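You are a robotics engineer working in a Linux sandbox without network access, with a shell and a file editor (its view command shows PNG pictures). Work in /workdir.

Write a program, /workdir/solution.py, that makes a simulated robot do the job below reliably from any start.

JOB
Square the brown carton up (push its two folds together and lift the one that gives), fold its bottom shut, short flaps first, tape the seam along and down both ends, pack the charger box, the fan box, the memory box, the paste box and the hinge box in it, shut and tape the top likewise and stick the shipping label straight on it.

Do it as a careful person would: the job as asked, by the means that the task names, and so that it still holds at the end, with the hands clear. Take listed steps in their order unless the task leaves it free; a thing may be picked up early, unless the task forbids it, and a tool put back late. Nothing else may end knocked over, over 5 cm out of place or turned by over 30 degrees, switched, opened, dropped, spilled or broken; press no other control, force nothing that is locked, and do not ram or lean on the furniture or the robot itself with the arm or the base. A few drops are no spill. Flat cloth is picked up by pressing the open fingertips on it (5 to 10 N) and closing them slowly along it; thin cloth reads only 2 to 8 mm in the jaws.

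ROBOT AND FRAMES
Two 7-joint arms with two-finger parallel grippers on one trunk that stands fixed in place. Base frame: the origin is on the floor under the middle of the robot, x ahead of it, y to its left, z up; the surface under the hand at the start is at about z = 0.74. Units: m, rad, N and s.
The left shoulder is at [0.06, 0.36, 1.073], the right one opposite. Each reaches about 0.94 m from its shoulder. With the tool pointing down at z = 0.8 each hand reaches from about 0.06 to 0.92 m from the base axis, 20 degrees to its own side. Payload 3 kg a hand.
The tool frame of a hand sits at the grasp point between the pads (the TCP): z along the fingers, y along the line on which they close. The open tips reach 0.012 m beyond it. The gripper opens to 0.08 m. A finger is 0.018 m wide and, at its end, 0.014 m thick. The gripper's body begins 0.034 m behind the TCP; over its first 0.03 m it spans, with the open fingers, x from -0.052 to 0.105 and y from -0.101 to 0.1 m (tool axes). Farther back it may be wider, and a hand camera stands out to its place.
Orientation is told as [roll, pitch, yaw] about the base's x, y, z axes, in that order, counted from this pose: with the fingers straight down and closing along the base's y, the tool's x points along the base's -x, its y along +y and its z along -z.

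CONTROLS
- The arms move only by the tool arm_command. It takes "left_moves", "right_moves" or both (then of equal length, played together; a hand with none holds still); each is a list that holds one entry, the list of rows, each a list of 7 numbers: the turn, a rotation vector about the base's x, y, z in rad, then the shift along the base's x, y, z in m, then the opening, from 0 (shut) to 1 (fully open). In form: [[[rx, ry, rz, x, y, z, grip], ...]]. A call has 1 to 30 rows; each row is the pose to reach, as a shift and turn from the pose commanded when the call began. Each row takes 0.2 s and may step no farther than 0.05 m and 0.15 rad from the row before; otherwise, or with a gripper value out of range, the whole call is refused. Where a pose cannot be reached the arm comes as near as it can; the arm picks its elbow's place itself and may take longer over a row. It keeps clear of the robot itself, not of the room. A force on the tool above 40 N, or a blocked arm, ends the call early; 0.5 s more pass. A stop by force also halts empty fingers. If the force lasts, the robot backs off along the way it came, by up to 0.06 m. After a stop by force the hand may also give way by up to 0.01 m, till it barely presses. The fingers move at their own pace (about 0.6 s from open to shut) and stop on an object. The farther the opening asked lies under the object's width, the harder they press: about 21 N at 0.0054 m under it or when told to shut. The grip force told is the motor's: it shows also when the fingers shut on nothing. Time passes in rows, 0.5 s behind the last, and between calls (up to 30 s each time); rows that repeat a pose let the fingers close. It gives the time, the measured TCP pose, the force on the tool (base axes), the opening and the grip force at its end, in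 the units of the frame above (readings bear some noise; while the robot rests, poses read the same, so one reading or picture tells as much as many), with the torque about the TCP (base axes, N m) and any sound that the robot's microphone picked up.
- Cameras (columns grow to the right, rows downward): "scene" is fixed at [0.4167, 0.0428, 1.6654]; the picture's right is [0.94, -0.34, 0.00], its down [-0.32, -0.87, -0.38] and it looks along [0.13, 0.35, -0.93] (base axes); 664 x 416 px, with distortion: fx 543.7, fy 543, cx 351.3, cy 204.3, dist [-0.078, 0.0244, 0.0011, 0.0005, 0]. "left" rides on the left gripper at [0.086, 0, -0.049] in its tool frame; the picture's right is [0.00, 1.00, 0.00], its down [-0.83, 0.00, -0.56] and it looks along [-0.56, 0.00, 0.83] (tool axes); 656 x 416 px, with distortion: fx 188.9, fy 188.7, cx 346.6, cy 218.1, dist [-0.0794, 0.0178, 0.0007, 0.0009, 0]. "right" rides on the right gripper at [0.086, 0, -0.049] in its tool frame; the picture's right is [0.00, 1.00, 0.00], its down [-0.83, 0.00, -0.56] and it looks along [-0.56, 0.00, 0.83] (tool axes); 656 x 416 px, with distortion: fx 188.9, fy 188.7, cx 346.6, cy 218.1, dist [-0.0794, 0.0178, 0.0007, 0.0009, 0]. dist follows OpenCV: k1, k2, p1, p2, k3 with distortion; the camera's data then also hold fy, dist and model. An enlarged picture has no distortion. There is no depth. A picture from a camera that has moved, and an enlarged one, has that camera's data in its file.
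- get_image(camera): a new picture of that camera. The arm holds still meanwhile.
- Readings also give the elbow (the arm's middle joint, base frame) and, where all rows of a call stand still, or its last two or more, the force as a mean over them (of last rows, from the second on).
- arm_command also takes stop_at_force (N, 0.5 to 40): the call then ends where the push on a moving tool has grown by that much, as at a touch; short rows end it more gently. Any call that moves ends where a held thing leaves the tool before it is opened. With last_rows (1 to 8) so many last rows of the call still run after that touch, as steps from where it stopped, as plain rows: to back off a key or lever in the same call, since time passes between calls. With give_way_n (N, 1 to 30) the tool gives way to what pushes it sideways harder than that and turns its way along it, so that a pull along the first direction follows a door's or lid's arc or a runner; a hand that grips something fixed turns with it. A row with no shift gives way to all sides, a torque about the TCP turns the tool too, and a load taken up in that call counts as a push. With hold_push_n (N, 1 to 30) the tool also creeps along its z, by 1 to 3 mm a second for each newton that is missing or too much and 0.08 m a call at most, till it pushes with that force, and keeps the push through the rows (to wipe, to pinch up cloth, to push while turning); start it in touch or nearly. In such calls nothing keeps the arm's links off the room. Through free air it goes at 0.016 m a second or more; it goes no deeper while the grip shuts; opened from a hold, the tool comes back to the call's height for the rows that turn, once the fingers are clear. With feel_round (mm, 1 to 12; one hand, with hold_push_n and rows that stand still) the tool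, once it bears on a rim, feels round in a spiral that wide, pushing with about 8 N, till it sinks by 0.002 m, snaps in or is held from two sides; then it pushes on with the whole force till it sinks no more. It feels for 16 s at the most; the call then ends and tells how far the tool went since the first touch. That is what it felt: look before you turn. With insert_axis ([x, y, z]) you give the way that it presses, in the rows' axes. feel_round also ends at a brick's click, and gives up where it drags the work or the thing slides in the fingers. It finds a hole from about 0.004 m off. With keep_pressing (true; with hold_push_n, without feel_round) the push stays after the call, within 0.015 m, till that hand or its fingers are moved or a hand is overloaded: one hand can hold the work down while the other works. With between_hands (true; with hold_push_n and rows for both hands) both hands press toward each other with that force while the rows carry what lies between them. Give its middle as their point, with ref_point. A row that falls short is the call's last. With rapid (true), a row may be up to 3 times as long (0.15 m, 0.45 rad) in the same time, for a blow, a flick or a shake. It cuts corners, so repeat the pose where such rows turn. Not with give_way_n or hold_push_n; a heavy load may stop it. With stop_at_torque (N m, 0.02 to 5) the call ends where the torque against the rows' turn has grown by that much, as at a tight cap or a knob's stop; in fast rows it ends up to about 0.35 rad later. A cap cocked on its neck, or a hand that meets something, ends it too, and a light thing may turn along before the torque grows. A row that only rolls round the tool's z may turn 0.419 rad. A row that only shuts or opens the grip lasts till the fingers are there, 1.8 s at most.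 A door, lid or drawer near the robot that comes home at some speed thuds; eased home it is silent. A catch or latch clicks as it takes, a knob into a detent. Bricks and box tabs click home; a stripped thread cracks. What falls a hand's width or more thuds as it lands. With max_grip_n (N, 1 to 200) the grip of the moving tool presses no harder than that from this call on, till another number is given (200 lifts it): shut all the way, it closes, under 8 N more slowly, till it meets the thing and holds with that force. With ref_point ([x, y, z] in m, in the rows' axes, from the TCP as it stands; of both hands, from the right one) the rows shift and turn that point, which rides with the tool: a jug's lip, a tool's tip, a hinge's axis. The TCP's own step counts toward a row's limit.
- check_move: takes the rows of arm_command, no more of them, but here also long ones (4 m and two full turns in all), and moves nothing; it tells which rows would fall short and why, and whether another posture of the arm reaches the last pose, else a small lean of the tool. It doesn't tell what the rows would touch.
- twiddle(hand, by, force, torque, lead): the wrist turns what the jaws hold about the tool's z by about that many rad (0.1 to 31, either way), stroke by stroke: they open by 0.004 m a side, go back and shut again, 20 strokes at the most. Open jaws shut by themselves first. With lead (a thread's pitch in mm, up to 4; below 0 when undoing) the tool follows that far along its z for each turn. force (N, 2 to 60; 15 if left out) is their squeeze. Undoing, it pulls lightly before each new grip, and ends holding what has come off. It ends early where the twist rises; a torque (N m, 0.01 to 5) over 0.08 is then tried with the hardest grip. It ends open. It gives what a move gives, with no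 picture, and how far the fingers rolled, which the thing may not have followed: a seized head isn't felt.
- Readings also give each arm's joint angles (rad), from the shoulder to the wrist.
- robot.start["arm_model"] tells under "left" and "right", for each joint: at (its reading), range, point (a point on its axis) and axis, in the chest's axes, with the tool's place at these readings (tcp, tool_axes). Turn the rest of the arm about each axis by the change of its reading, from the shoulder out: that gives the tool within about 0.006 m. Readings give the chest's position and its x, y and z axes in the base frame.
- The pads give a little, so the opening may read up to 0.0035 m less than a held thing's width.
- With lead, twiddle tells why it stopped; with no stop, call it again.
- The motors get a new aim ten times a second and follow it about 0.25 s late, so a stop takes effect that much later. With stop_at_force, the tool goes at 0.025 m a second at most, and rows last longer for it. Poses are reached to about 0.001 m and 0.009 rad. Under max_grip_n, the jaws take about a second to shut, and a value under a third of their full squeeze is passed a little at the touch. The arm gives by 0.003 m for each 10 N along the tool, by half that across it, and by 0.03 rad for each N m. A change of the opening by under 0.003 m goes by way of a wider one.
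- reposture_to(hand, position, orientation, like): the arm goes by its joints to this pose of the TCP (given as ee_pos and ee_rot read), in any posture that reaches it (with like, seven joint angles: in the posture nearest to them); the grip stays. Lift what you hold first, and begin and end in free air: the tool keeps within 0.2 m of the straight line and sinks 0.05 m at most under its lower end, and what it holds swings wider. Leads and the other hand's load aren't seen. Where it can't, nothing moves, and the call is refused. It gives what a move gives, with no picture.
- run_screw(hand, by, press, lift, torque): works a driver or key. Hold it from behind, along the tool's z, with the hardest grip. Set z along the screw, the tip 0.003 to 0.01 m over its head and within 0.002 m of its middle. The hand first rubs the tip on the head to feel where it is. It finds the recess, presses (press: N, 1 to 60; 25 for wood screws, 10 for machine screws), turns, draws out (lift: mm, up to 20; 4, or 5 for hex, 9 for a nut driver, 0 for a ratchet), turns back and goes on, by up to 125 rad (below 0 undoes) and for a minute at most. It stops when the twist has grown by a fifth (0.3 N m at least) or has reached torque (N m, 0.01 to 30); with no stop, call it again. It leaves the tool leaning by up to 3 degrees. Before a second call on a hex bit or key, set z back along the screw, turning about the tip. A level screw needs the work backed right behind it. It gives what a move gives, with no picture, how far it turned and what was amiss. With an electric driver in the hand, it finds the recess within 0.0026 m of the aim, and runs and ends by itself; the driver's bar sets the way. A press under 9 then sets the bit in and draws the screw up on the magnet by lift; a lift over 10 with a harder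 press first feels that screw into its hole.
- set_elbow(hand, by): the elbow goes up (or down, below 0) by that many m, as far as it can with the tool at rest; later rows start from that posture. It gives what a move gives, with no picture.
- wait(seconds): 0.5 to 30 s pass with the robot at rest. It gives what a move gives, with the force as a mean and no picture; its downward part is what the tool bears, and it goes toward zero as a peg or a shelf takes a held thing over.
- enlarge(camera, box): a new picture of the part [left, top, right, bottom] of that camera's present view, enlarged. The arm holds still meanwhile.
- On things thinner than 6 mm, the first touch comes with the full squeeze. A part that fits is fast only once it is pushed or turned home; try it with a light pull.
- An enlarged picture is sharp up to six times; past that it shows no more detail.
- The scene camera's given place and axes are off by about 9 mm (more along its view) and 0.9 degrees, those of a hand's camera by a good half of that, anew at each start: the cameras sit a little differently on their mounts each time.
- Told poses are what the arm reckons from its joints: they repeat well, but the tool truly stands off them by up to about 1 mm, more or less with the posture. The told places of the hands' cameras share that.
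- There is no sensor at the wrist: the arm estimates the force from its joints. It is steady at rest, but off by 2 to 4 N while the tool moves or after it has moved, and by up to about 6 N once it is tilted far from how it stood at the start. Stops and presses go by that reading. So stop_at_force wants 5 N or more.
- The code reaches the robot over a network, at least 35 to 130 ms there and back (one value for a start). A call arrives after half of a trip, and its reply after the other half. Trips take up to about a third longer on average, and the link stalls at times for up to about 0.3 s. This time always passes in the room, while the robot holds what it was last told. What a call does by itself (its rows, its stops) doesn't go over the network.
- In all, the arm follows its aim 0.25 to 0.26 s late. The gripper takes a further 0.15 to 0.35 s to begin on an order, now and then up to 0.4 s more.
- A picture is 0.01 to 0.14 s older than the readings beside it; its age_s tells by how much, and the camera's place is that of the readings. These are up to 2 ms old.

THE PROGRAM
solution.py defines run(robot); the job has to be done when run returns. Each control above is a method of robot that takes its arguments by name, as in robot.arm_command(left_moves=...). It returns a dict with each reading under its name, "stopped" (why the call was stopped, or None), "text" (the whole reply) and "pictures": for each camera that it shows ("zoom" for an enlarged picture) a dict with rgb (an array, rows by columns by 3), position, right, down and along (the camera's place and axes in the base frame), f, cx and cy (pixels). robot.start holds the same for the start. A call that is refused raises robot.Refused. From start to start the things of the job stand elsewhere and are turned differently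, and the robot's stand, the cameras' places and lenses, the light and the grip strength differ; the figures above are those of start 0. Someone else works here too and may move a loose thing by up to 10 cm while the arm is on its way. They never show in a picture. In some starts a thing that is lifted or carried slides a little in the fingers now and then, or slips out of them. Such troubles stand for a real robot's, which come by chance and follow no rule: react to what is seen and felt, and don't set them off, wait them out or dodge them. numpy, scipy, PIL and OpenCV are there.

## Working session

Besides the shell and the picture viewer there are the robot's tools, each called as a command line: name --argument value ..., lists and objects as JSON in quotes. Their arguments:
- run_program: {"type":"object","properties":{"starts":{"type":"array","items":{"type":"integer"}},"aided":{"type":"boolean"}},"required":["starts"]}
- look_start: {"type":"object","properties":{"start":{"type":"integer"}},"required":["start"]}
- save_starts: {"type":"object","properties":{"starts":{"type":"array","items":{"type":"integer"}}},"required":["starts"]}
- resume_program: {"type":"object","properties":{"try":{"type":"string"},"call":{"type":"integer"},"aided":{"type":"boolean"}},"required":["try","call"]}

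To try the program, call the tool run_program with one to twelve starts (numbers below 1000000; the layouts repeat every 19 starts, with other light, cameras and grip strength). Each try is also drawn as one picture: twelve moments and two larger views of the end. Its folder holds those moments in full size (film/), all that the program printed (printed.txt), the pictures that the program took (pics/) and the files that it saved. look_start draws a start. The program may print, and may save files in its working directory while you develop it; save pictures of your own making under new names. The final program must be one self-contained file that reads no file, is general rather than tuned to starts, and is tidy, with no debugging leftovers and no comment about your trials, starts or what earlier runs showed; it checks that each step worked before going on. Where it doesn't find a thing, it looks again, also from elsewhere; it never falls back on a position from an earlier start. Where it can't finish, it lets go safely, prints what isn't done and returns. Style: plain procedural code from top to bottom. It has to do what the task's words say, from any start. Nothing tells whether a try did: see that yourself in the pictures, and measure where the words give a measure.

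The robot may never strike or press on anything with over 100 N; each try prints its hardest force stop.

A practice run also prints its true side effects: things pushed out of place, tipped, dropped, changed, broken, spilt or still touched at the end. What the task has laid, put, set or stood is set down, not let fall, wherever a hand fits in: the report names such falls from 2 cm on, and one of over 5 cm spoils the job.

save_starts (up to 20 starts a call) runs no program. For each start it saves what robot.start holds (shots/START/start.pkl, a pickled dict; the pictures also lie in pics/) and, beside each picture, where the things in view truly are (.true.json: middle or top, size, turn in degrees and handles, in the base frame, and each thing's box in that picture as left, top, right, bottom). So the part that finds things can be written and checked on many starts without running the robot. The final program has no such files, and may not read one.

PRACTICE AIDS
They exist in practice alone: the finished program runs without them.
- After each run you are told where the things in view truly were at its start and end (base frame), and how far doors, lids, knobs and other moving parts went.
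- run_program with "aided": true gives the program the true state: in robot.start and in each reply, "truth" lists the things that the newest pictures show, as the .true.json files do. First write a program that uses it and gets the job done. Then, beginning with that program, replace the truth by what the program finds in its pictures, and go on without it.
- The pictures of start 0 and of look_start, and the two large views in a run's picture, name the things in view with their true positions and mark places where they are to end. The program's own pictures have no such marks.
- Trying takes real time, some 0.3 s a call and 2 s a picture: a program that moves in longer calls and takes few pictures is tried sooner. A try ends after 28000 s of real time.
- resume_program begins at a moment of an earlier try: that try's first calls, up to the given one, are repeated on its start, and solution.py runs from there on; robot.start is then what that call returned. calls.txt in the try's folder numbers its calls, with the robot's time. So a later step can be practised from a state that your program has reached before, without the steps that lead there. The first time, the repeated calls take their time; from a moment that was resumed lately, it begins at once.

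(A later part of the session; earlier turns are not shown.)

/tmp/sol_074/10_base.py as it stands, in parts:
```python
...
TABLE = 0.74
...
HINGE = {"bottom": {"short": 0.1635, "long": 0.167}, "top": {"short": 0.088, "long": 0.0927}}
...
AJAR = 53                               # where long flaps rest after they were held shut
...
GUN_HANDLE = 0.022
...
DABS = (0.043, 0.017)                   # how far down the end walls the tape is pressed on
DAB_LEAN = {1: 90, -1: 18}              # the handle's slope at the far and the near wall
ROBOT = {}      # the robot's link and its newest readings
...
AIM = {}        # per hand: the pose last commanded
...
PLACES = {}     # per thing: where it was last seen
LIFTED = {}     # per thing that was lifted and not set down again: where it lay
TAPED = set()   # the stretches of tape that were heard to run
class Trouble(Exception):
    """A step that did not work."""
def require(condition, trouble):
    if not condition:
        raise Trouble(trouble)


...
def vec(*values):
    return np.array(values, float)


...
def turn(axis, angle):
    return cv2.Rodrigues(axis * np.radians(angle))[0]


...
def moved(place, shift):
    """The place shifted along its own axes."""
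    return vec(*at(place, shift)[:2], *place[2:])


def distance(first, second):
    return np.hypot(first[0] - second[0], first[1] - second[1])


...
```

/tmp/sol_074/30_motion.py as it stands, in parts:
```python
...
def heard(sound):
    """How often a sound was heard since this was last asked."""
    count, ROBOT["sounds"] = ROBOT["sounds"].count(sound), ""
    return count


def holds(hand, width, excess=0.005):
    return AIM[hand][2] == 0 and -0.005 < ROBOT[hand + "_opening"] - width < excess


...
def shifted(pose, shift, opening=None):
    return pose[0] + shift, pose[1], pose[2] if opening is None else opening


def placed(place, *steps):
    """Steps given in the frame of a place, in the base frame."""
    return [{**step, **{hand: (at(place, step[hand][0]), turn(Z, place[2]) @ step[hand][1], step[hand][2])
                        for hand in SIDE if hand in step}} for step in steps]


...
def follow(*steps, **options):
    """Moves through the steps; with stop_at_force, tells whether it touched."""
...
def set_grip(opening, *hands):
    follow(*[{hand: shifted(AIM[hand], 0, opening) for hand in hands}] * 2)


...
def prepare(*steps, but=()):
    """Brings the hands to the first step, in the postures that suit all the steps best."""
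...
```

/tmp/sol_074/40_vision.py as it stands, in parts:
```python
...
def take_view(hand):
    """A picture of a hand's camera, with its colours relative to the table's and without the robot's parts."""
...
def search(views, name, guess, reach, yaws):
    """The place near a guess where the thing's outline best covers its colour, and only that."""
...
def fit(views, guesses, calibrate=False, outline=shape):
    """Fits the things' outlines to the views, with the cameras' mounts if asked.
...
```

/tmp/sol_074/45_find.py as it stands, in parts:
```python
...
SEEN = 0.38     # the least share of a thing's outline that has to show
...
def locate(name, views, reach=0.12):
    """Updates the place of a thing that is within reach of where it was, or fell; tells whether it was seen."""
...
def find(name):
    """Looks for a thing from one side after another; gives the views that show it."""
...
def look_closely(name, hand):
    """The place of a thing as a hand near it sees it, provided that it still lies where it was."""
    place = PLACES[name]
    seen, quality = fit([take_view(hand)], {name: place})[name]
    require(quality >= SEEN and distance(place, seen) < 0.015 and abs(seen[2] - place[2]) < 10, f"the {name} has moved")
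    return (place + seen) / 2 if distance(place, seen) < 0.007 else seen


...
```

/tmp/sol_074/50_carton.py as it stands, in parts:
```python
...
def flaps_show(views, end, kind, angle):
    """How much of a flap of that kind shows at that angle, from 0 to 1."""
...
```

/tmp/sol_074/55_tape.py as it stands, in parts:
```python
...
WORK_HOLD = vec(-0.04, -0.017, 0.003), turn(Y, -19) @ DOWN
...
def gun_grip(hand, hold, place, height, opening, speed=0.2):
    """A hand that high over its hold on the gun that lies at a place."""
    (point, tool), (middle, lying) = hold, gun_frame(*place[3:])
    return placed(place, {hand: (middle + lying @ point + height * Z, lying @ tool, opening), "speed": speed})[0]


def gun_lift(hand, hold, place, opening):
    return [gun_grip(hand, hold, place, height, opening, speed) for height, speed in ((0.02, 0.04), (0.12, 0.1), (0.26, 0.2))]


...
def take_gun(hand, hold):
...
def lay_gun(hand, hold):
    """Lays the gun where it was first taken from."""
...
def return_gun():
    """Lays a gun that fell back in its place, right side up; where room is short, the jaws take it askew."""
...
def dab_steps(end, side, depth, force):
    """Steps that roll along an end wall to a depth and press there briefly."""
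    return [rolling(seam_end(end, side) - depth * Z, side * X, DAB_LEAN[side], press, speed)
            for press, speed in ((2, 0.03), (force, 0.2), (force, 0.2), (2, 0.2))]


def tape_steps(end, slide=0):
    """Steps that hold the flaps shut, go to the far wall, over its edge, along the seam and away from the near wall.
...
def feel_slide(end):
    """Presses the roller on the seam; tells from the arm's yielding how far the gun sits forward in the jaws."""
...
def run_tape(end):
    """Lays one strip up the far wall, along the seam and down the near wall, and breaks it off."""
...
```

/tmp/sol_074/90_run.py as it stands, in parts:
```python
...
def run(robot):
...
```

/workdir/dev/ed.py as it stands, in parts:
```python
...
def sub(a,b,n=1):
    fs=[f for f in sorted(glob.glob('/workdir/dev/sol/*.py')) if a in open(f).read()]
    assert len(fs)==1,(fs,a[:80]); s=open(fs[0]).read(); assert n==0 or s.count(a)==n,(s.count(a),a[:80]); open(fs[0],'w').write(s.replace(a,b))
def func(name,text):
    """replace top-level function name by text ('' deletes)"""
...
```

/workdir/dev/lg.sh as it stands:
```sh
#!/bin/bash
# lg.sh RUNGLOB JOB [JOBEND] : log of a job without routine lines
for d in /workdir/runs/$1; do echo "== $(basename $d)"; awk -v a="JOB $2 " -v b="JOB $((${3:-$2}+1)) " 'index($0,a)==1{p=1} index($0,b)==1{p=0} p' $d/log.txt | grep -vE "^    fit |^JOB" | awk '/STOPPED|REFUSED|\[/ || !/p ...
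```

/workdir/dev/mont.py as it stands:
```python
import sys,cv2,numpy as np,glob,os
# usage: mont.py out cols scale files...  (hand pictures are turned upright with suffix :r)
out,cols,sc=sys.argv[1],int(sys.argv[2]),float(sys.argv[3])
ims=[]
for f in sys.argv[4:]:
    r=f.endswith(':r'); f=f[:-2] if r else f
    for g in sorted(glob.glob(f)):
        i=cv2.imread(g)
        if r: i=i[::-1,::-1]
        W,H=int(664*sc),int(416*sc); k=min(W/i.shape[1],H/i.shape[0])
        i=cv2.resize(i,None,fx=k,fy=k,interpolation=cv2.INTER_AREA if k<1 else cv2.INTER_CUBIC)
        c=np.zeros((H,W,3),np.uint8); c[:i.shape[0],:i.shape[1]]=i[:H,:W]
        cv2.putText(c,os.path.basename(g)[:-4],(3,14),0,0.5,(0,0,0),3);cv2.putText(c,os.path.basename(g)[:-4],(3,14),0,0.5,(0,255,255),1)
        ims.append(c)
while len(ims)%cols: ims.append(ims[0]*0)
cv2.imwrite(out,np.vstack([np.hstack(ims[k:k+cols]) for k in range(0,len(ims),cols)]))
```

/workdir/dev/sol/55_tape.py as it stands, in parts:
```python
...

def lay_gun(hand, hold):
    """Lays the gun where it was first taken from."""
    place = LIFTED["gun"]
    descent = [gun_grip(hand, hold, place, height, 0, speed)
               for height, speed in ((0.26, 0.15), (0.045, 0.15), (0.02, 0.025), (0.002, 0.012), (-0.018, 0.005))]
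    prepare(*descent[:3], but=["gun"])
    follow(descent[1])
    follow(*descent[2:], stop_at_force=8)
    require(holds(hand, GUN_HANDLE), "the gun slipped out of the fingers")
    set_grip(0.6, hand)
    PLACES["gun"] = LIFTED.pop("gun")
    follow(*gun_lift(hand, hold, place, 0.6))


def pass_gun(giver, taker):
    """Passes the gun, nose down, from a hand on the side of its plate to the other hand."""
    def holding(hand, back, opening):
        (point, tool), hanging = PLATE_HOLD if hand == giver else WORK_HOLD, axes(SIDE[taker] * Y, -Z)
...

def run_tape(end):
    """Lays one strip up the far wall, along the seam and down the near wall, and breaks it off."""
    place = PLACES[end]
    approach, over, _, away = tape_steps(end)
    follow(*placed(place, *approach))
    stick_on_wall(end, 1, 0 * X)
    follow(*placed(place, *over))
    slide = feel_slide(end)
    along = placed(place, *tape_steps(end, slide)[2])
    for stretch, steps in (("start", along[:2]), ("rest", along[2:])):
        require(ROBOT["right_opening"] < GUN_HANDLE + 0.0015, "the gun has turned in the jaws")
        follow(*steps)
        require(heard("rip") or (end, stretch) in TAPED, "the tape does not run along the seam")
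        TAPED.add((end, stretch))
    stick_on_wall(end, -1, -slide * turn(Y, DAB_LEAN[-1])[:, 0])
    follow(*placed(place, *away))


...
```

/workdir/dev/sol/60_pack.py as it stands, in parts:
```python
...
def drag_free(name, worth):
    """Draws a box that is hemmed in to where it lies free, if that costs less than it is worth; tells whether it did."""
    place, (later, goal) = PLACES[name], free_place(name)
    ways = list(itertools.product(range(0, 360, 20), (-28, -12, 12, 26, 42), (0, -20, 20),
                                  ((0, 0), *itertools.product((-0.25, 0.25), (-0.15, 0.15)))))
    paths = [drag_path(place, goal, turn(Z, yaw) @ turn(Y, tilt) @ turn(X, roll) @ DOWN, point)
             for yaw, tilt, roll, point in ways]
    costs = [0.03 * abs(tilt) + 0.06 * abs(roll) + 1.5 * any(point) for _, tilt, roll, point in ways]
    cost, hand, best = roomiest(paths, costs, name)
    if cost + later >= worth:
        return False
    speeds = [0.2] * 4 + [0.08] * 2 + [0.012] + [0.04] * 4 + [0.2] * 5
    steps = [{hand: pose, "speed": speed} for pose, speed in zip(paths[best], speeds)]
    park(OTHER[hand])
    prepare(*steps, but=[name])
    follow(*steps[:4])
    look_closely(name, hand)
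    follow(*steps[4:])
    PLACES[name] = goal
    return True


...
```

```bash
cd /workdir && python3 dev/mont.py /tmp/m.png 2 1 runs/040_start9/pics/124_right.png runs/043_start9/pics/146_right.png; cat dev/dabs.py; W=170 dev/lg.sh 070_start110 11 | head -40
```

```text
import sys,glob,pickle,re
for d in sorted(sum([glob.glob('/workdir/runs/'+g) for g in sys.argv[1:]],[])):
    D=pickle.load(open(d+'/dev.pkl','rb')); g=max(max(v['robot'].get(h+'_grasp_force',0) for h in('left','right')) for v in D['views']); o=''
    for l in open(d+'/log.txt'):
        if l.startswith('JOB') and 'tape' in l: o+=' || '; first=True
        if ' stick_on_wall:' in l and l[0]=='#': o+=('R' if 'rip' in l else '.')
        if ' feel_slide:' in l and l[0]=='#': o+='f'
        m=re.search(r'(run_tape|stick_on).*\|r.* o(\d+\.\d)',l)
        if m and float(m[2])>22.6: o+='(%s)'%m[2]
    print(d[14:],'g%.0f'%g,o)
== 070_start110
    locate True top (0.5149,0.0873,11.0,78.7,82.0,54.2,53.5) ERR(0,0) -1.0 bbf=90 btf=53 bw=90 ftf=53 ltf=87 lw=90 rtf=89 
    locate True gun (0.5512,-0.1595,9.5,0.0,0.0,0.0) ERR(-2,0) -0.5  
#382 t822 rp tape_shut:7<tape_shut:1 l q(0.4,-0.1,0.1,2.5,0.1,0.8,-2.5) dq0.05
#384 t826 rp take_gun:3<tape_shut:8 r q(0.4,-0.3,-0.0,2.6,-0.1,0.5,0.3) dq0.00
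#386 t829 mv take_gun:4 |r e(0,0,1) F(-2,1,-1) o48.0
#388 t831 mv take_gun:6 |r e(0,0,1) F(-2,1,-1) o48.0
#389 t833 mv take_gun:7 |r e(0,0,1) F(-2,1,-1) o48.0
#390 t834 mv take_gun:8 |r e(1,0,1) F(-1,0,2) o22.0
#391 t835 mv take_gun:13 |r e(0,-1,0) F(-1,1,-6) o22.0
#392 t838 mv take_gun:13 |r e(0,0,1) F(-2,2,-5) o22.0
#393 t839 rp tape_shut:12<tape_shut:1 r q(0.5,-0.3,-0.1,2.6,-0.2,0.5,0.4) dq0.02
#395 t847 mv run_tape:4 |l e(0,-1,5) F(3,-2,13) o43.1 |r e(0,-1,1) F(-1,0,-3) o22.0
#396 t848 mv run_tape:4 |l e(0,-1,5) F(3,-1,13) o43.1 |r F(0,0,-1) o22.0
#397 t850 mv stick_on_wall:6 |r F(0,0,-2) o22.0 [heard: rip]
#398 t852 mv stick_on_wall:6 |r e(1,-1,0) F(0,-1,-2) o22.0 [heard: rip]
#399 t855 mv run_tape:6 |r e(0,0,1) F(1,1,-2) o22.0
#400 t856 mv feel_slide:5 |r e(0,0,6) F(1,0,10) o22.0 [heard: rip]
#401 t858 mv run_tape:11 |r e(0,0,5) F(2,-1,8) o22.0 [heard: rip]
#402 t865 mv run_tape:11 |l F(3,-1,-2) o44.0 |r e(0,0,4) F(0,2,6) o22.0 [heard: rip, rip, rip]
#403 t871 mv run_tape:11 |l F(3,-1,0) o60.1 |r e(0,-1,2) F(0,0,4) o22.2 [heard: rip, rip]
#404 t875 mv run_tape:11 |l e(0,0,5) F(-2,1,11) o60.1 |r F(0,0,-2) o22.0
#405 t877 mv stick_on_wall:6 |r e(1,0,1) F(-1,0,-2) o22.0 [heard: rip]
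#406 t879 mv stick_on_wall:6 |r e(1,0,0) F(-1,-1,-2) o22.0 [heard: rip]
#407 t883 mv run_tape:15 |r F(0,-1,-3) o22.0 [heard: snap]
#408 t886 mv tape_shut:17 |l e(0,-1,0) F(1,0,-1) o60.1 |r e(1,0,-1) F(0,-1,-3) o22.0
#409 t889 mv tape_shut:20 |r e(1,0,0) F(-3,0,-5) o22.0
#411 t892 mv lay_gun:6 |r F(-2,0,-5) o22.0
#412 t897 mv lay_gun:7 |r e(1,0,16) F(-1,1,-4) o22.0 STOPPED stopped in row 21 (right hand): the force on the tool changed by as much as was asked; the commanded pose now
#413 t899 mv lay_gun:9 |r e(-1,0,-1) F(-2,1,-1) o48.0
#414 t903 mv lay_gun:11 |r e(-1,0,-2) F(-2,1,-1) o48.0
    locate True top (0.5160,0.0869,11.1,-0.2,77.6,79.5,78.4,77.8) ERR(1,0) -0.9 (old) bbf=90 btf=90 bw=90 ftf=90 ltf=90 lw=90 rtf=90 
    shows top 0.10 
    shows top 0.15 
```

View /tmp/m.png

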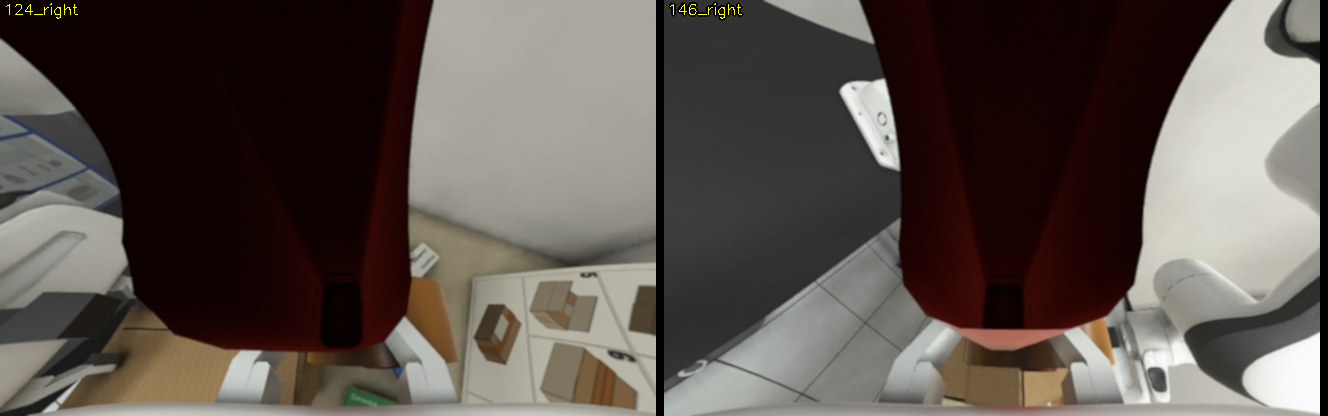

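```bash
cd /workdir && cat dev/sol/40_vision.py
```

```text
# ---------------------------------------------------------------- seeing

# Bounds of log(red / green), log(green / blue) and log(brightness), each less the table's.
COLOURS = {
    "table": ((-0.06, -0.065, -9), (0.075, 0.12, 9)),
    "flat": ((0.075, 0.0, -9), (0.27, 0.36, 9)),
    "bottom": ((0.075, 0.0, -9), (0.5, 0.8, 9)),
    "top": ((0.075, 0.0, -9), (0.5, 0.8, 9)),
    "gun": ((0.23, -9, -9), (9, 9, 9)),
    "label": ((-0.12, -0.22, -0.5), (0.02, -0.065, 9)),
    "leaflet": ((-0.12, -0.22, -0.7), (0.02, -0.055, 9)),
    "charger": ((-0.13, -0.23, -1.0), (0.03, -0.06, 9)),
    "memory": ((-9, -0.14, -9), (-0.12, 9, 9)),
    "fan": ((-9, -9, -9), (-0.06, -0.25, 9)),
    "hinge": ((-0.08, 0.33, -9), (0.2, 9, 9)),
    "paste": ((0.26, 0.06, -9), (0.7, 9, 9)),
}


def project(view, points, mount=None):
    """Pixels of points in a view, allowing for the error of the camera's mount."""
    mount = CAMERAS[view["hand"]]["mount"] if mount is None else mount
    seen = ((points - view["position"]) @ view["axes"] - mount[:3]) @ turn(mount[3:], 1)
    depth = np.maximum(seen[..., 2], 1e-3)
    x, y = np.clip(seen[..., 0] / depth, -3, 3), np.clip(seen[..., 1] / depth, -3, 3)
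    k1, k2, p1, p2, k3 = view["dist"]
    r = x * x + y * y
    scale = 1 + r * (k1 + r * (k2 + r * k3))
    return np.stack([view["cx"] + view["f"] * (x * scale + 2 * p1 * x * y + p2 * (r + 2 * x * x)),
                     view["cy"] + view["fy"] * (y * scale + 2 * p2 * x * y + p1 * (r + 2 * y * y))], -1)


def sample(image, pixels):
    flat = pixels.reshape(-1, pixels.shape[-2], 2).astype(np.float32)
    return cv2.remap(image, flat, None, cv2.INTER_LINEAR).reshape(pixels.shape[:-1] + image.shape[2:])


def table_grid(middle, reach, cell, height=0.0):
    steps = np.arange(-round(reach / cell), round(reach / cell) + 1) * cell
    return vec(middle[0], middle[1], TABLE + height) + steps[:, None, None] * X + steps[None, :, None] * Y


def paint(view, parts):
    """The mask of the pixels that the parts cover."""
    mask = np.zeros(view["rgb"].shape[:2], np.uint8)
    for part in parts:
        cv2.fillConvexPoly(mask, cv2.convexHull(np.round(16 * project(view, part)).astype(np.int32)), 1, shift=4)
    return mask


def take_view(hand):
    """A picture of a hand's camera, with its colours relative to the table's and without the robot's parts."""
    view = dict(ROBOT["link"].get_image(camera=hand)["pictures"][hand], hand=hand)
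    view["axes"] = np.column_stack([view["right"], view["down"], view["along"]])
    view.setdefault("dist", np.zeros(5))
    view.setdefault("fy", view["f"])
    view["rgb"] = cv2.GaussianBlur(np.asarray(view["rgb"], np.float32), (0, 0), 0.7)
    camera = CAMERAS.setdefault(hand, {"mount": np.zeros(6)})

    parts = []
    for name in SIDE:
        position, tool = pose_now(name)
        gap = ROBOT[name + "_opening"] / 2
        fingers = [block((0, side * (gap + out), z), size) for side in (1, -1) for out, z, size in
                   ((0.007, 0.001, (0.023, 0.02, 0.028)), (0.02, -0.026, (0.024, 0.03, 0.026)))]
        parts += [position + finger @ tool.T for finger in fingers]
        if name != hand:
            for ball, radius in zip(arm_balls(name, joints_now(name))[0], ARMS[name]["radius"]):
                if (ball - view["position"]) @ view["axes"][:, 2] > 2 * radius:
                    parts.append(block(ball, 1.8 * radius))
    view["free"] = 1 - paint(view, parts).astype(np.float32)
    view["free"][-45:] = 0

    logs = np.log(view["rgb"] + 8)
    colour = np.dstack([logs[..., :2] - logs[..., 1:], logs.mean(2)])
    if "table" not in camera:
        camera["table"] = table_colour(view, colour)
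    view["colour"] = colour - camera["table"]
    return view


def table_colour(view, colour):
    """The commonest colour on the table that is a little yellower than the room's greys."""
    def commonest(colours):
        counts, *edges = np.histogram2d(*colours[:, :2].T, bins=100, range=[(-0.5, 0.5)] * 2)
        peak = np.unravel_index(cv2.GaussianBlur(counts, (0, 0), 1.5).argmax(), counts.shape)
        middle = [edge[i] + 0.005 for edge, i in zip(edges, peak)]
        return np.median(colours[np.abs(colours[:, :2] - middle).max(1) < 0.03], axis=0)

    grey = commonest(colour[-25:].reshape(-1, 3))
    pixels = project(view, table_grid(view["position"] + 0.3 * X, 0.35, 0.005))
    colours = sample(colour, pixels)[sample(view["free"], pixels) > 0.9]
    return commonest(colours[(np.abs(colours - grey - (0.06, 0.16, 0)) < (0.07, 0.08, 9)).all(1)])


def likeness(view, name):
    """Per pixel: 1 where it has the thing's colour, -1 where not, 0 where the robot hides it."""
    if name not in view:
        low, high = COLOURS[name]
        depth = np.minimum(view["colour"] - low, high - view["colour"]).min(2)
        view[name] = (np.clip(depth / 0.035, -1, 1) * view["free"]).astype(np.float32)
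    return view[name]


def lookalikes(name):
    """The parts of other things that have a box's colour."""
    if name not in BOXES:
        return []
    return [*shape("gun", PLACES["gun"]), *shape("label", PLACES["label"]),
            at(PLACES["leaflet"], leaflet_part(LEAFLET[1]))]


def search(views, name, guess, reach, yaws):
    """The place near a guess where the thing's outline best covers its colour, and only that."""
    corners = np.vstack(shape(name, guess))
    radius = np.linalg.norm(corners[:, :2] - guess[:2], axis=1).max() + np.ptp(corners[:, 2])
    cell = 0.003 if radius < 0.1 else 0.006
    height = corners[:, 2].mean() - TABLE
    grid = table_grid(guess, reach + radius + 0.03, cell, height)
    patch = table_grid(guess, radius + 0.03, cell, height)
    scores = 0
    for view in views:
        plan = sample(np.where(paint(view, lookalikes(name)), -1, likeness(view, name)), project(view, grid))
        pixels = project(view, patch)
        matches = []
        for yaw in yaws:
            inside = sample(paint(view, shape(name, vec(*guess[:2], yaw, *guess[3:]))), pixels)
            rim = cv2.dilate(inside, np.ones((7, 7), np.uint8)) - inside
            stencil = inside / max(inside.sum(), 1) - rim / max(rim.sum(), 1)
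            matches.append(cv2.matchTemplate(plan, stencil.astype(np.float32), cv2.TM_CCORR))
        scores = scores + np.array(matches)
    spots = grid[len(patch) // 2:-(len(patch) // 2), len(patch) // 2:-(len(patch) // 2), :2]
    scores[:, (np.abs(spots - PLACES["table"][:2]) > vec(*TABLE_SIZE) / 2 + (0, 0.1 * (name in LIFTED))).any(2)] = -np.inf
    k, i, j = np.unravel_index(scores.argmax(), scores.shape)
    return vec(*spots[i, j], yaws[k], *guess[3:])


def match_outline(view, name, parts, span):
    """Pairs points of the parts' outline with edges of the thing's colour up to span pixels away.

    Gives each point's weights on the corners, its outward normal, its edge's pixel and the edge's strength.
    """
    count, first = sum(map(len, parts)), 0
    weights, normals = [], []
    for part in parts:
        pixels = project(view, part).astype(np.float32)
        hull = cv2.convexHull(pixels, returnPoints=False)[:, 0]
        for a, b in zip(hull, np.roll(hull, -1)):
            along = pixels[b] - pixels[a]
            n = int(min(np.hypot(*along) / 3, 16))
            for share in (np.arange(n) + 0.5) / max(n, 1):
                weights.append(np.bincount([first + a, first + b], [1 - share, share], count))
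                normals.append(vec(along[1], -along[0]) / np.hypot(*along))
        first += len(part)
    weights, normals = np.reshape(weights, (-1, count)), np.reshape(normals, (-1, 2))
    if not len(weights):
        return weights, normals, normals, np.zeros(0)
    pixels = project(view, weights @ np.vstack(parts))
    offsets = np.arange(-span - 2, span + 2.1, 0.5)
    lines = pixels[:, None] + offsets[:, None] * normals[:, None]
    like, rgb = sample(likeness(view, name), lines), sample(view["rgb"], lines)
    drop = np.maximum(like[:, :-8] + like[:, 2:-6] - like[:, 6:-2] - like[:, 8:], 0) / 4
    edge = drop * np.linalg.norm(rgb[:, 5:-3] - rgb[:, 3:-5], axis=2)
    offsets = offsets[4:-4]
    best = offsets[(drop * (1 - 0.3 * np.abs(offsets) / span)).argmax(1)]
    edge = edge ** 2 * (np.abs(offsets - best[:, None]) <= 2) + 1e-9
    found = pixels + normals * (edge @ offsets / edge.sum(1))[:, None]
    outer = sample(paint(view, parts), pixels + 2.5 * normals) == 0
    keep = outer & (sample(view["free"], lines).min(1) > 0.9)
    return weights[keep], normals[keep], found[keep], drop.max(1)[keep]


def fit(views, guesses, calibrate=False, outline=shape):
    """Fits the things' outlines to the views, with the cameras' mounts if asked.

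    Gives, per thing, its place and the share of its outline that lies on an edge of its colour.
    """
    state = dict(guesses, **{hand: camera["mount"] for hand, camera in CAMERAS.items()})
    loose = dict.fromkeys(HINGE, (3, 8, 8, 8, 8)) | ({"gun": (15, 15, 0.02)} if "gun" in LIFTED else {})
    spread = {name: vec(0.03, 0.03, 15, *loose.get(name, 0 * place[3:])) for name, place in guesses.items()}
    spread.update({hand: calibrate * vec(0.005, 0.005, 0.005, 0.5, 0.5, 0.5) for hand in CAMERAS})
    start, scale = np.concatenate(list(state.values())), np.concatenate([spread[key] for key in state])
    cuts = np.cumsum([len(value) for value in state.values()])[:-1]

    def unpack(change):
        values = start.copy()
        values[scale > 0] += change * scale[scale > 0]
        return dict(zip(state, np.split(values, cuts)))

    def misses(change):
        now = unpack(change)
        corners = {name: np.vstack(outline(name, now[name])) for name in guesses}
        return [np.sum((project(view, weights @ corners[name], now[view["hand"]]) - found) * normals, axis=1)
                for view, name, weights, normals, found, _ in pairs]

    change = np.zeros(np.count_nonzero(scale))
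    for span in (12, 8, 4, 3):
        now = unpack(change)
        pairs = [(view, name, *match_outline(view, name, outline(name, now[name]), span))
                 for view in views for name in guesses]
        strong = np.concatenate([pair[-1] for pair in pairs]) > 0.3
        soft = span / 5
        change = least_squares(lambda c: np.r_[soft * np.arcsinh(np.concatenate(misses(c))[strong] / soft), c], change,
                               method="lm", max_nfev=8 * (len(change) + 1)).x
    hits = strong & (np.abs(np.concatenate(misses(change))) < 2)
    owner = np.concatenate([[pair[1]] * len(pair[-1]) for pair in pairs])
    now = unpack(change)
    for hand, camera in CAMERAS.items():
        camera["mount"] = now[hand]
    return {name: (now[name], hits[owner == name].sum() / max(np.sum(owner == name), 20)) for name in guesses}
```

```bash
cd /workdir && python3 - <<'EOF'
import glob,re
for d in sorted(glob.glob('runs/05[6-9]*')+glob.glob('runs/06*')+glob.glob('runs/070*')):
    try: L=open(d+'/log.txt').read().splitlines()
    except Exception: continue
    o=''
    for l in L:
        if l.startswith('JOB') and 'tape' in l: o+=' || '
        if l.startswith('TROUBLE') and ('tape' in l or 'gun' in l): o+=' T '
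        m=re.match(r'#\d+ t\d+ \w+ (stick_on_wall|feel_slide|run_tape|tape_shut):(\d+)',l)
        if m:
            h=re.search(r'heard: ([^\]]*)',l); h=h[1] if h else ''
            if m[1]=='stick_on_wall': o+='w%d'%h.count('rip')
            elif m[1]=='feel_slide': o+=' f%d '%h.count('rip')
            elif 'rip' in h: o+='+%d'%h.count('rip')
            if 'snap' in h: o+='S'
    if o: print(d[5:],o)
EOF
```

```text
056_start31  || w1w1 f1 +1+4+2w1w1S || w1w1 f1 +1+3+2w1w1S
056_start38  || w1w1 f1 +1+3+2w1w1S || w1w1 f1 +1+3+2w1w1S
056_start39  || w1w1 f0  f1 +1+3+2w1w1S || w1w1 f0  f1 +1+3+2w1w1S T 
056_start40  || w1w1 f1 +1+3+2w1w1S
056_start42  || w1w1 f1 +1+3+2w1w1S || w1w1 f1 +1+3+2w1w1S
056_start44  || w0w0 T  T  T  T  T  T 
056_start45  || w1w1 f1 +1+3+2w1w1S || w1w1 f1 +1+3+2w1w1S
057_start44  ||  T  T  T  T  T  T  T  T  T  T 
058_start44  ||  T  T  T  T  T  T  T  T  T  T 
059_start46  || w1w1 f1 +1+3+2w1w1S || w1w1 f1 +1+3+2w1w1S
059_start47  || w1w1 f1 +1+3+2w0w1w1S || w1w1 f1 +1+3+2w1w1S
059_start48  || w1w1 f1 +1+3+2w1w1S || w1w1 f1 +1+3+2w1w1S
059_start49  || w1w1 f1 +1+3+2w1w1S || w1w1 f1 +1+3+2w1w1S
059_start50  || w1w1 f1 +1+3+2w1w1S ||  T  T  T  T  T  T 
059_start51  || w1w1 f1 +1+3+2w1w1S || w1w1 f1 +1+3+2w1w1S
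059_start57  || w1w1 f1 +1+3+2w1w1S || w1w1 f1 +1+3+2w1w1S
059_start59  || w1w1 f1 +1+3+2w1w1S || w1w1 f1 +1+3+2w1w1S
059_start63  || w1w1 f1 +1+3+2w1w1S || w1w1 f1 +1+3+2w1w1S
060_start50  ||  T w1w1 f1 +1+3+2w1w1S
061_start50  || w1w1 f1 +1+3+2w1w1S
062_start52  || w1w1 f1 +1+3+2w1w1S || w1w1 f1 +1+3+2w1w1S
062_start53  || w1w1 f1 +1+3+2w1w1S || w1w1 f1 +1+3+2w1w1S
062_start54  || w1w1 f1 +1+3+2w1w1S || w1w1 f1 +1+3+2w1w1S
062_start55  || w1w1 f1 +1+3+2w1w1S || w1w1 f1 +1+3+2w1w1S
062_start56  || w1w1 f1 +1+3+2w1w1S || w1w1 f1 +1+3+2w1w1S
062_start58  || w1w1 f1 +1+3+2w1w1S || w1w1 f1 +1+3+2w1w1S
062_start60  || w1w1 f1 +1+3+2w1w1S || w1w1 f1 +1+3+2w1w1S
062_start61  || w1w1 f1 +1+3+2w1w1S || w1w1 f1 +1+3+2w0w1w0w1S
062_start64  || w1w1 f1 +1+3+2w1w1S || w1w1 f1 +1+3+2w1w1S
062_start69  || w1w1 f1 +1+3+2w1w1S || w1w1 f1 +1+3+2w1w1S
062_start81  ||  T w1w1 f1 +1+3+2w1w1S || w1w1 f1 +1+3+2w1w1S
070_start105  || w1w1 f1 +1+3+2w1w1S || w1w1 f1 +1+3+2w1w1S
070_start107  || w1w1 f1 +1+3+2w1w1S || w1w1 f1 +1+3+2w1w1S
070_start110  || w1w1 f1 +1+3+2w1w1S || w1w1 f1 +1+3+2w1w1S
070_start111  || w1w1 f1 +1+3+2w1w1S || w1w1 f1 +1+3+2w1w1S
070_start112  || w1w1 f1 +1+3+2w1w1S || w1w1 f1 +1+3+2w1w1S
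070_start113  || w1w1 f1 +1+3+2w1w1S || w1w1 f1 +1+3+2w1w1S
070_start115  || w1w1 f1 +1+3+2w1w1S || w1w1 f1 +1+3+2w1w1S
070_start116  || w1w1 f1 +1+3+2w1w1S || w1w1 f1 +1+3+2w1w1S
070_start117  || w1w1 f1 +1+3+2w1w1S || w1w1 f1 +1+3+2w1w1S
```

```bash
cd /workdir && cat dev/sol/70_label.py; grep -n "heard(" dev/sol/*.py; tail -52 runs/074_start123/calls.txt | awk '{printf "%s:%s:%s ", $1,$2,substr($4,1,3)}'; ls runs/074_start123/pics | grep png | tail -18 | tr '\n' ' '
```

```text
# ---------------------------------------------------------------- the label

def label_pose(point, pitch, swing, side, opening):
    """Jaws that lie in a plane pitched down along x, turned in it by swing, with their foremost corner at a point."""
    plane = turn(Y, pitch)
    reach = 0.009 * abs(sin(swing)) + TIP * cos(swing)
    return point - reach * plane[:, 0], plane @ turn(Z, swing) @ axes(X, side * Y), opening


def peel_path(pitch, swing, side):
    """Poses that take the label's overhanging end between the jaws, bend it up and lift it off the feeder."""
    bend = vec(-LABEL[0] / 6, 0, FEEDER[2])
    pinch = bend + 0.001 * Z - LABEL_GRIP * turn(Y, pitch)[:, 0]
    points = [(bend + (-0.044, 0, 0.13), 0.4), (bend + (-0.044, 0, 0.06), 0.4), (bend + (-0.044, 0, 0.004), 0.4),
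              (bend - 0.019 * X, 0.4), (pinch, 0.4), (pinch, 0), (pinch + 0.18 * Z, 0)]
    return [placed(PLACES["label"], {"left": label_pose(point, pitch, swing, side, opening)})[0]["left"]
            for point, opening in points]


def lay_path(swing, side):
    """Poses that set the label's free end on the carton, roll it down and slide the jaws off it."""
    end = LABEL_SPOT + (LABEL[0] / 2, 0, 0.0005)
    keys = ((0.1, 53, 40, 0, 0), (0.02, 53, 40, 0, 0), (0, 53, 40, 0, 0), (0, 40, 42, 0, 0), (0, 30, 50, 0, 0),
            (0, 20, 58, 0, 0), (0, 10, 65, 0, 0), (0, 3, 70, 0, 0), (0, 3, 70, 0.12, 0), (0, 3, 70, 0.12, 0),
            (0, 3, 70, 0.12, 0.03), (0.08, 3, 70, 0.12, 0.04))
    return [placed(PLACES["top"], {"left": label_pose(
        end + height * Z - LABEL[0] * 2 / 3 * turn(Y, slope)[:, 0] - (LABEL_GRIP + back) * turn(Y, pitch)[:, 0],
        pitch, swing, side, opening)})[0]["left"] for height, slope, pitch, opening, back in keys]


def plan_label():
    """The hand and the turn of it that suit both taking and laying the label best."""
    blocks = obstacles("label")
    turns = list(itertools.product(range(-20, 51, 10), (-1, 1)))
    plans = []
    for hand in SIDE:
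        lay = postures(hand, [lay_path(*choice)[:8:2] for choice in turns], blocks)[0].min(1)
        for pitch in (30, 40, 50):
            paths = [peel_path(pitch, *choice) for choice in turns]
            peel = postures(hand, [path[::2] for path in paths], blocks)[0].min(1)
            for (swing, side), path, cost in zip(turns, paths, lay + peel):
                cost += 8 * lack(hand_room(path, blocks)[0].min(), 0.015) + 0.01 * abs(swing) + 0.1 * abs(pitch - 40)
                cost += 8 * lack(hand_room(lay_path(swing, side), blocks)[0].min(), 0.01)
                plans.append((cost, hand, pitch, swing, side))
    require(min(plans)[0] < 25, "no hand reaches the label")
    return min(plans)[1:]


def take_label():
    """Peels the label off the feeder; gives the hand and how it is turned."""
    def on_feeder():
        return shows([take_view(hand)], "label", shape("label", PLACES["label"])) > 0.6

    for _ in range(TRIES):
        PLACES["feeder"] = PLACES["label"]
        hand, pitch, swing, side = plan_label()
        path = [{hand: pose, "speed": 0.08} for pose in peel_path(pitch, swing, side)]
        park(OTHER[hand])
        prepare(*path, but=["label"])
        if on_feeder():
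            follow(*path[:5])
            set_grip(0, hand)
            follow(dict(path[-1], speed=0.04))
            if not on_feeder():
                return hand, swing, side
        find("label")
    raise Trouble("the label does not come off the feeder")


def stick_label():
    views = find("top")
    if not locate("label", views + look(*LOOKS[1])):
        find("label")
    hand, swing, side = take_label()
    path = [{hand: pose, "speed": 0.03} for pose in lay_path(swing, side)]
    prepare(*path, but=["label"])
    follow(*path)
    PLACES["label"] = vec(*moved(PLACES["top"], LABEL_SPOT)[:3], LABEL_SPOT[2])


def press_label():
    carton = PLACES["top"]
    hand = min(SIDE, key=lambda hand: distance(AIM[hand][0], carton))
    presses = placed(carton, *[{hand: fingertip(LABEL_SPOT + (x, 0, height), Z, DOWN, 0.3), "speed": speed}
                               for x in (0.038, 0, -0.038) for height, speed in ((0.01, 0.1), (-0.003, 0.01), (0.012, 0.05))])
    above = {hand: shifted(presses[0][hand], 0.1 * Z)}
    park(OTHER[hand])
    prepare(above, *presses, but=["label"])
    follow(*presses, above)
    find("label")
    require(abs(wrap(PLACES["label"][2] - carton[2], 180)) < 5, "the label is not straight")
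dev/sol/30_motion.py:11:def heard(sound):
dev/sol/55_tape.py:173:            heard("rip")
dev/sol/55_tape.py:175:            if heard("rip"):
dev/sol/55_tape.py:206:        require(heard("rip") or (end, stretch) in TAPED, "the tape does not run along the seam")
433:963.1:arm 434:963.1:get 435:963.2:get 436:968.7:rep 437:969.4:arm 438:971.9:rep 439:974.2:rep 440:975.6:arm 441:975.6:get 442:979.0:arm 443:980.3:arm 444:981.8:wai 445:983.1:arm 446:985.9:arm 447:986.8:arm 448:987.5:arm 449:990.2:rep 450:991.9:rep 451:994.2:rep 452:996.5:arm 453:996.6:get 454:996.6:get 455:1000.0:rep 456:1002.8:rep 457:1003.5:arm 458:1003.6:get 459:1003.6:get 460:1009.3:rep 461:1010.1:arm 462:1013.6:rep 463:1015.5:rep 464:1016.7:arm 465:1016.7:get 466:1020.1:arm 467:1021.5:arm 468:1026.6:arm 469:1026.6:get 470:1028.9:rep 471:1030.9:rep 472:1031.7:arm 473:1038.2:arm 474:1043.8:arm 475:1044.5:arm 476:1046.4:rep 477:1047.6:arm 478:1054.1:arm 479:1056.7:arm 480:1060.3:rep 481:1062.7:rep 482:1065.0:arm 483:1065.0:get 484:1065.1:get 430_left.png 431_right.png 437_right.png 471_left.png 472_right.png 474_left.png 475_right.png 479_left.png 480_right.png 486_left.png 499_left.png 500_right.png 504_left.png 505_right.png 511_left.png 515_left.png 530_left.png 531_right.png 
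```

```bash
cd /workdir && for d in runs/062_* runs/070_*; do echo "$(basename $d) $(awk '/^JOB 12 /{p=1} /^JOB 13 /{p=0} p' $d/log.txt | grep -E 'locate True label|plan_label|mv take_label:1[2-4]' | sed -e 's/(cpu.*//' -e 's/.*take_label:1[2-4]//' -e 's/.*label (0[^E]*//' -e 's/ *plan_label//' | tr '\n' ' ' | cut -c1-230)"; done
```

```text
062_start52 ERR(1,-1) 0.1    ['left', 40, 30, 1]   |l e(-1,0,-0) F(-3,3,2) o32.3  |l e(0,-1,0) F(-2,2,1) o0.4  |l e(0,-0,-0) F(-1,2,1) o0.4 
062_start53 ERR(-0,2) -0.2    ['left', 40, 20, 1]   |l e(0,-0,-0) F(-2,-1,-2) o32.1  |l e(0,-1,0) F(-3,-1,-1) o0.3  |l e(1,-1,-0) F(-2,0,-0) o0.3 
062_start54 ERR(-1,-2) 0.4    ['left', 40, 30, 1]   |l e(-1,0,-0) F(-1,1,0) o32.7  |l e(-1,0,0) F(-2,-2,2) o0.4  |l e(-0,-0,-0) F(2,0,0) o0.4 
062_start55 ERR(-1,-1) 0.7    ['left', 40, 30, 1]   |l e(-1,0,0) F(0,-1,2) o32.6  |l e(0,-0,-0) F(3,-2,2) o0.3  |l e(0,0,0) F(3,-1,1) o0.3 
062_start56 ERR(1,1) 0.2    ['left', 40, 30, -1]   |l e(-1,0,-0) F(-5,2,-1) o32.7  |l e(-1,-0,0) F(-4,-1,0) o0.2  |l e(1,0,-0) F(-4,0,-2) o0.2 
062_start58 ERR(-0,0) 0.1    ['left', 40, 30, 1]  ERR(-0,0) 0.2    ['left', 40, 30, 1]   |l e(0,1,0) F(0,-0,-1) o32.0  |l e(-0,-0,0) F(0,-0,-1) o0.5  |l e(0,0,0) F(3,-2,0) o0.5 
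062_start60 ERR(0,-1) 0.1    ['left', 40, 10, -1]   |l e(-1,0,0) F(-0,1,1) o32.0  |l e(-1,-1,0) F(-2,-2,1) o0.3  |l e(-0,-0,0) F(2,-0,1) o0.3 
062_start61 ERR(1,0) 0.0    ['left', 40, 30, 1]   |l e(0,-0,-0) F(-0,6,-1) o31.7  |l e(-1,-0,0) F(-3,4,-0) o0.4  |l e(-0,-0,0) F(-0,5,-1) o0.4 
062_start64 ERR(1,-0) 0.7    ['right', 50, 20, -1]   |r e(0,-0,0) F(-2,-3,2) o31.7  |r e(-0,0,0) F(-1,-4,2) o0.2  |r e(-0,0,-0) F(-2,-3,-0) o0.2 
062_start69 ERR(-1,1) 0.7    ['right', 50, 20, -1]   |r e(-0,0,0) F(-1,0,1) o31.9  |r e(-0,0,0) F(-3,0,1) o0.4  |r e(-0,-0,0) F(-1,-0,0) o0.4 
062_start81 ERR(-1,-1) -0.1    ['right', 50, 40, 1]   |r e(-1,0,0) F(-4,0,-1) o32.3  |r e(-1,0,0) F(-2,0,-2) o0.4  |r e(0,0,0) F(-2,-1,-1) o0.4 
070_start105 ERR(0,1) 0.2    ['right', 50, 20, -1]   |r e(-1,-0,0) F(-1,-0,-1) o31.9  |r e(-1,-0,3) F(-2,-2,5) o0.3  |r e(-0,-1,-0) F(-1,1,-1) o0.3 
070_start107 ERR(0,-1) 0.8    ['right', 50, 30, -1]   |r e(-0,-0,-0) F(2,-1,1) o32.0  |r e(0,-0,-0) F(-2,-11,7) o0.4  |r e(-0,-1,-0) F(3,0,-2) o0.4 
070_start110 ERR(1,-2) -0.5    ['left', 40, 20, 1]   |l e(-0,-0,1) F(1,-0,-1) o32.3  |l e(-0,0,1) F(-2,0,-1) o0.4  |l e(-0,-0,-0) F(1,0,-1) o0.4 
070_start111 ERR(1,-0) 0.3    ['left', 40, 30, 1]   |l e(-1,0,0) F(-2,0,0) o31.7  |l e(-1,-0,-0) F(-3,-0,0) o0.4  |l e(-0,-0,-0) F(0,-1,-1) o0.4 
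070_start112 ERR(-0,-0) 0.5    ['left', 40, 30, -1]   |l e(-1,1,1) F(-5,-0,-1) o32.0  |l e(0,0,-0) F(-1,1,-1) o0.5  |l e(0,1,0) F(-0,0,-3) o0.5 
070_start113 ERR(1,0) 0.4    ['left', 40, 20, 1]   |l e(-1,0,0) F(-2,0,0) o32.6  |l e(-1,-0,0) F(-3,-3,0) o0.4  |l e(0,-0,0) F(0,-1,-1) o0.4 
070_start114 
070_start115 ERR(-1,-1) 0.5    ['left', 40, 20, 1]   |l e(-1,-0,-0) F(-4,-1,-2) o32.3  |l e(-1,-1,1) F(-5,-2,2) o0.4  |l e(0,-1,0) F(-0,0,-1) o0.4 
070_start116 ERR(-0,-2) -0.3    ['left', 50, 20, -1]   |l e(-1,1,0) F(-0,1,0) o32.3  |l e(-1,-0,0) F(-4,-0,-1) o0.4  |l e(-0,-1,-0) F(-1,-0,-2) o0.4 
070_start117 ERR(-1,-1) 0.6    ['left', 50, 30, 1]   |l e(-1,0,1) F(-4,0,-0) o32.2  |l e(-0,-1,0) F(-2,1,0) o0.4  |l e(0,0,0) F(-0,0,-2) o0.4 
```

```bash
cd /workdir/dev && python3 - <<'EOF'
from ed import *
sub('''def heard(sound):
    """How often a sound was heard since this was last asked."""
    count, ROBOT["sounds"] = ROBOT["sounds"].count(sound), ""
    return count


''', '')
func('lay_gun', '''def lay_gun(hand, hold):
    """Lays the gun where it was first taken from; it counts as lifted till it is seen to lie there."""
    place = LIFTED["gun"]
    descent = [gun_grip(hand, hold, place, height, 0, speed)
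               for height, speed in ((0.26, 0.15), (0.045, 0.15), (0.02, 0.025), (0.002, 0.012), (-0.018, 0.005))]
    *leave, clear = gun_lift(hand, hold, place, 0.6)
    prepare(*descent[:3], but=["gun"])
    follow(descent[1])
    follow(*descent[2:], stop_at_force=8)
    require(holds(hand, GUN_HANDLE), "the gun slipped out of the fingers")
    set_grip(0.6, hand)
    follow(*leave)
    PLACES["gun"] = place
    look_closely("gun", hand, 0.022)
    del LIFTED["gun"]
    follow(clear)
''')
func('look_closely', '''def look_closely(name, hand, reach=0.015):
    """The place of a thing as a hand near it sees it, provided that it lies within reach of where it should."""
    place = PLACES[name]
    seen, quality = fit([take_view(hand)], {name: place})[name]
    require(quality >= SEEN and distance(place, seen) < reach and abs(seen[2] - place[2]) < 10, f"the {name} has moved")
    return (place + seen) / 2 if distance(place, seen) < 0.007 else seen
''')
func('stick_on_wall', '''def tape_runs(stretch, steps):
    """Takes the roller through steps on a stretch of the strip; tells how often the tape was heard to run."""
    ROBOT["sounds"] = ""
    try:
        follow(*steps)
    finally:
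        if "rip" in ROBOT["sounds"]:
            TAPED.add(stretch)
    return ROBOT["sounds"].count("rip")


def stick_on_wall(end, side, shift):
    """Presses the tape on an end wall at each depth, ever harder till it is heard to run; over old tape it is silent."""
    place, again = moved(PLACES[end], shift), (end, side) in TAPED
    for depth in DABS[::side]:
        dabs = [placed(place, *dab_steps(end, side, depth - shift[2], force))
                for force in ((7, 10) if again else (7, 10, 13, 17))]
        require(any(tape_runs((end, side), dab) for dab in dabs) or again, "the tape does not take on an end wall")
''')
func('run_tape', '''def run_tape(end):
    """Lays one strip up the far wall, along the seam and down the near wall, and breaks it off."""
    place, before = PLACES[end], set(TAPED)
    approach, over, _, away = tape_steps(end)
    follow(*placed(place, *approach))
    stick_on_wall(end, 1, 0 * X)
    follow(*placed(place, *over))
    slide = feel_slide(end)
    require(slide < 0.008 or (end, 1) in before, "the gun has slid in the jaws")
    along = placed(place, *tape_steps(end, slide)[2])
    for stretch, steps, runs in (((end, "start"), along[:2], 1), ((end, "rest"), along[2:], 5)):
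        require(ROBOT["right_opening"] < GUN_HANDLE + 0.0015, "the gun has turned in the jaws")
        require(tape_runs(stretch, steps) >= runs or stretch in before, "the tape does not run along the seam")
    stick_on_wall(end, -1, -slide * turn(Y, DAB_LEAN[-1])[:, 0])
    TAPED.add((end, "all"))
    follow(*placed(place, *away))
''')
func('tape_shut', '''def use_gun(end):
    """Takes the gun, tapes an end of the carton, and lays the gun back whether that worked or not."""
    if not locate("gun", find(end)):
        find("gun")
    place = PLACES[end]
    steps = placed(place, *sum(tape_steps(end), []))
    prepare(steps[0])
    take_gun("right", WORK_HOLD)
    home = dict(gun_lift("right", WORK_HOLD, LIFTED["gun"], 0)[-1], speed=0.15)
    try:
        prepare({**steps[0], "right": AIM["right"]}, *steps, home, but=["gun"])
        run_tape(end)
    finally:
        outward = turn(Z, place[2])[:, 0] * np.sign(AIM["right"][0][0] - place[0])
        rise = max(TABLE + HINGE[end]["long"] + 0.24 - AIM["right"][0][2], 0)
        follow({"right": shifted(AIM["right"], rise * (Z + 0.2 * outward)), "speed": 0.08},
               {"left": shifted(AIM["left"], 0.08 * Z)}, {"left": shifted(AIM["left"], vec(0, 0.12, 0.15))})
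        if holds("right", GUN_HANDLE):
            follow(home)
            lay_gun("right", WORK_HOLD)


def tape_shut(end):
    if "gun" in LIFTED:
        return_gun()
    if (end, "all") not in TAPED:
        use_gun(end)
    PLACES[end] = vec(*PLACES[end][:4], 90, 90, 90, 90)
    if flaps_show(find(end), end, "long", AJAR) > 0.5:
        TAPED.remove((end, "all"))
        raise Trouble("the tape does not hold the flaps")
''')
EOF
grep -n "TAPED" sol/10_base.py; cat dry3.py | head -40; python3 - <<'EOF'
import glob,re
import numpy as np
q=[]
for d in sorted(glob.glob('/workdir/runs/06[0-9]*')+glob.glob('/workdir/runs/070*')):
    try: L=open(d+'/log.txt').read().splitlines()
    except Exception: continue
    for a,b in zip(L,L[1:]):
        if 'take_gun:4' in a and 'fit gun' in b: q.append(int(re.search(r'q(\d+)',b)[1]))
print(sorted(q))
EOF
```

```text
58:TAPED = set()   # the stretches of tape that were heard to run
"""dry run of one job from a recorded state: dry3.py RUNGLOB JOB [v]"""
import sys; sys.path.insert(0,'/workdir/dev')
from dry2 import *
import copy
def job(d):
    j=int(sys.argv[2]); D=pickle.load(open(d+'/dev.pkl','rb'))
    if j not in D['states']: return ''
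    s=D['states'][j]; M=load(); R=Fake(M,int(d.split('start')[-1])%19,'v' in sys.argv[3:])
    for h in M.SIDE: M.model_arm(h,D['start'])
    for k in ('PLACES','CAMERAS','AIM','ROBOT','LIFTED','TAPED'): getattr(M,k).update(s.get(k,{}))
    M.ROBOT['link']=R; R.q={h:M.joints_now(h) for h in M.SIDE}; R.cmd={h:M.AIM[h][:2] for h in M.SIDE}; R.g={h:M.AIM[h][2] for h in M.SIDE}
    M.take_view=lambda *a,**k:None; M.locate=lambda *a,**k:True; M.shows=lambda *a,**k:0; M.print=lambda *a:R.out.append(str(a[0])[:150])
    exec(open('/workdir/dev/dry_stubs.py').read(),M.__dict__)
    jobs=[(M.survey,),(M.square_up,),(M.fold_shut,'bottom'),(M.tape_shut,'bottom'),(M.open_for_packing,),*[(M.pack,n) for n in M.PACKING],(M.fold_shut,'top'),(M.tape_shut,'top'),(M.stick_label,)]
    try: jobs[j][0](*jobs[j][1:])
    except SystemError: pass
    except Exception: R.out.append(traceback.format_exc()[-900:])
    o=['  %s: %s'%(k,' '.join('%s %.0f'%(n,v*1000) for n,v in W.items())) for k,W in R.W.items() if W and not any(x in k for x in os.environ.get('HIDE','@').split(','))]
    return '\n'.join(['== %s: %d calls'%(os.path.basename(d),R.n)]+o+[x for x in R.out if x.strip()])
if __name__=='__main__':
    with Pool(2) as P: print('\n'.join(x for x in P.map(job,sorted(glob.glob('/workdir/runs/'+sys.argv[1])),1) if x))
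[68, 69, 70, 70, 71, 71, 71, 72, 72, 72, 72, 72, 72, 73, 73, 73, 73, 73, 74, 74, 74, 74, 74, 74, 74, 74, 75, 75, 75, 75, 76, 76, 76, 76, 77, 78, 78, 79, 79, 80, 81, 81, 81, 81, 82, 83]
```

```bash
cd /workdir && python3 dev/build.py snap=0
```

```text
1870 lines
```

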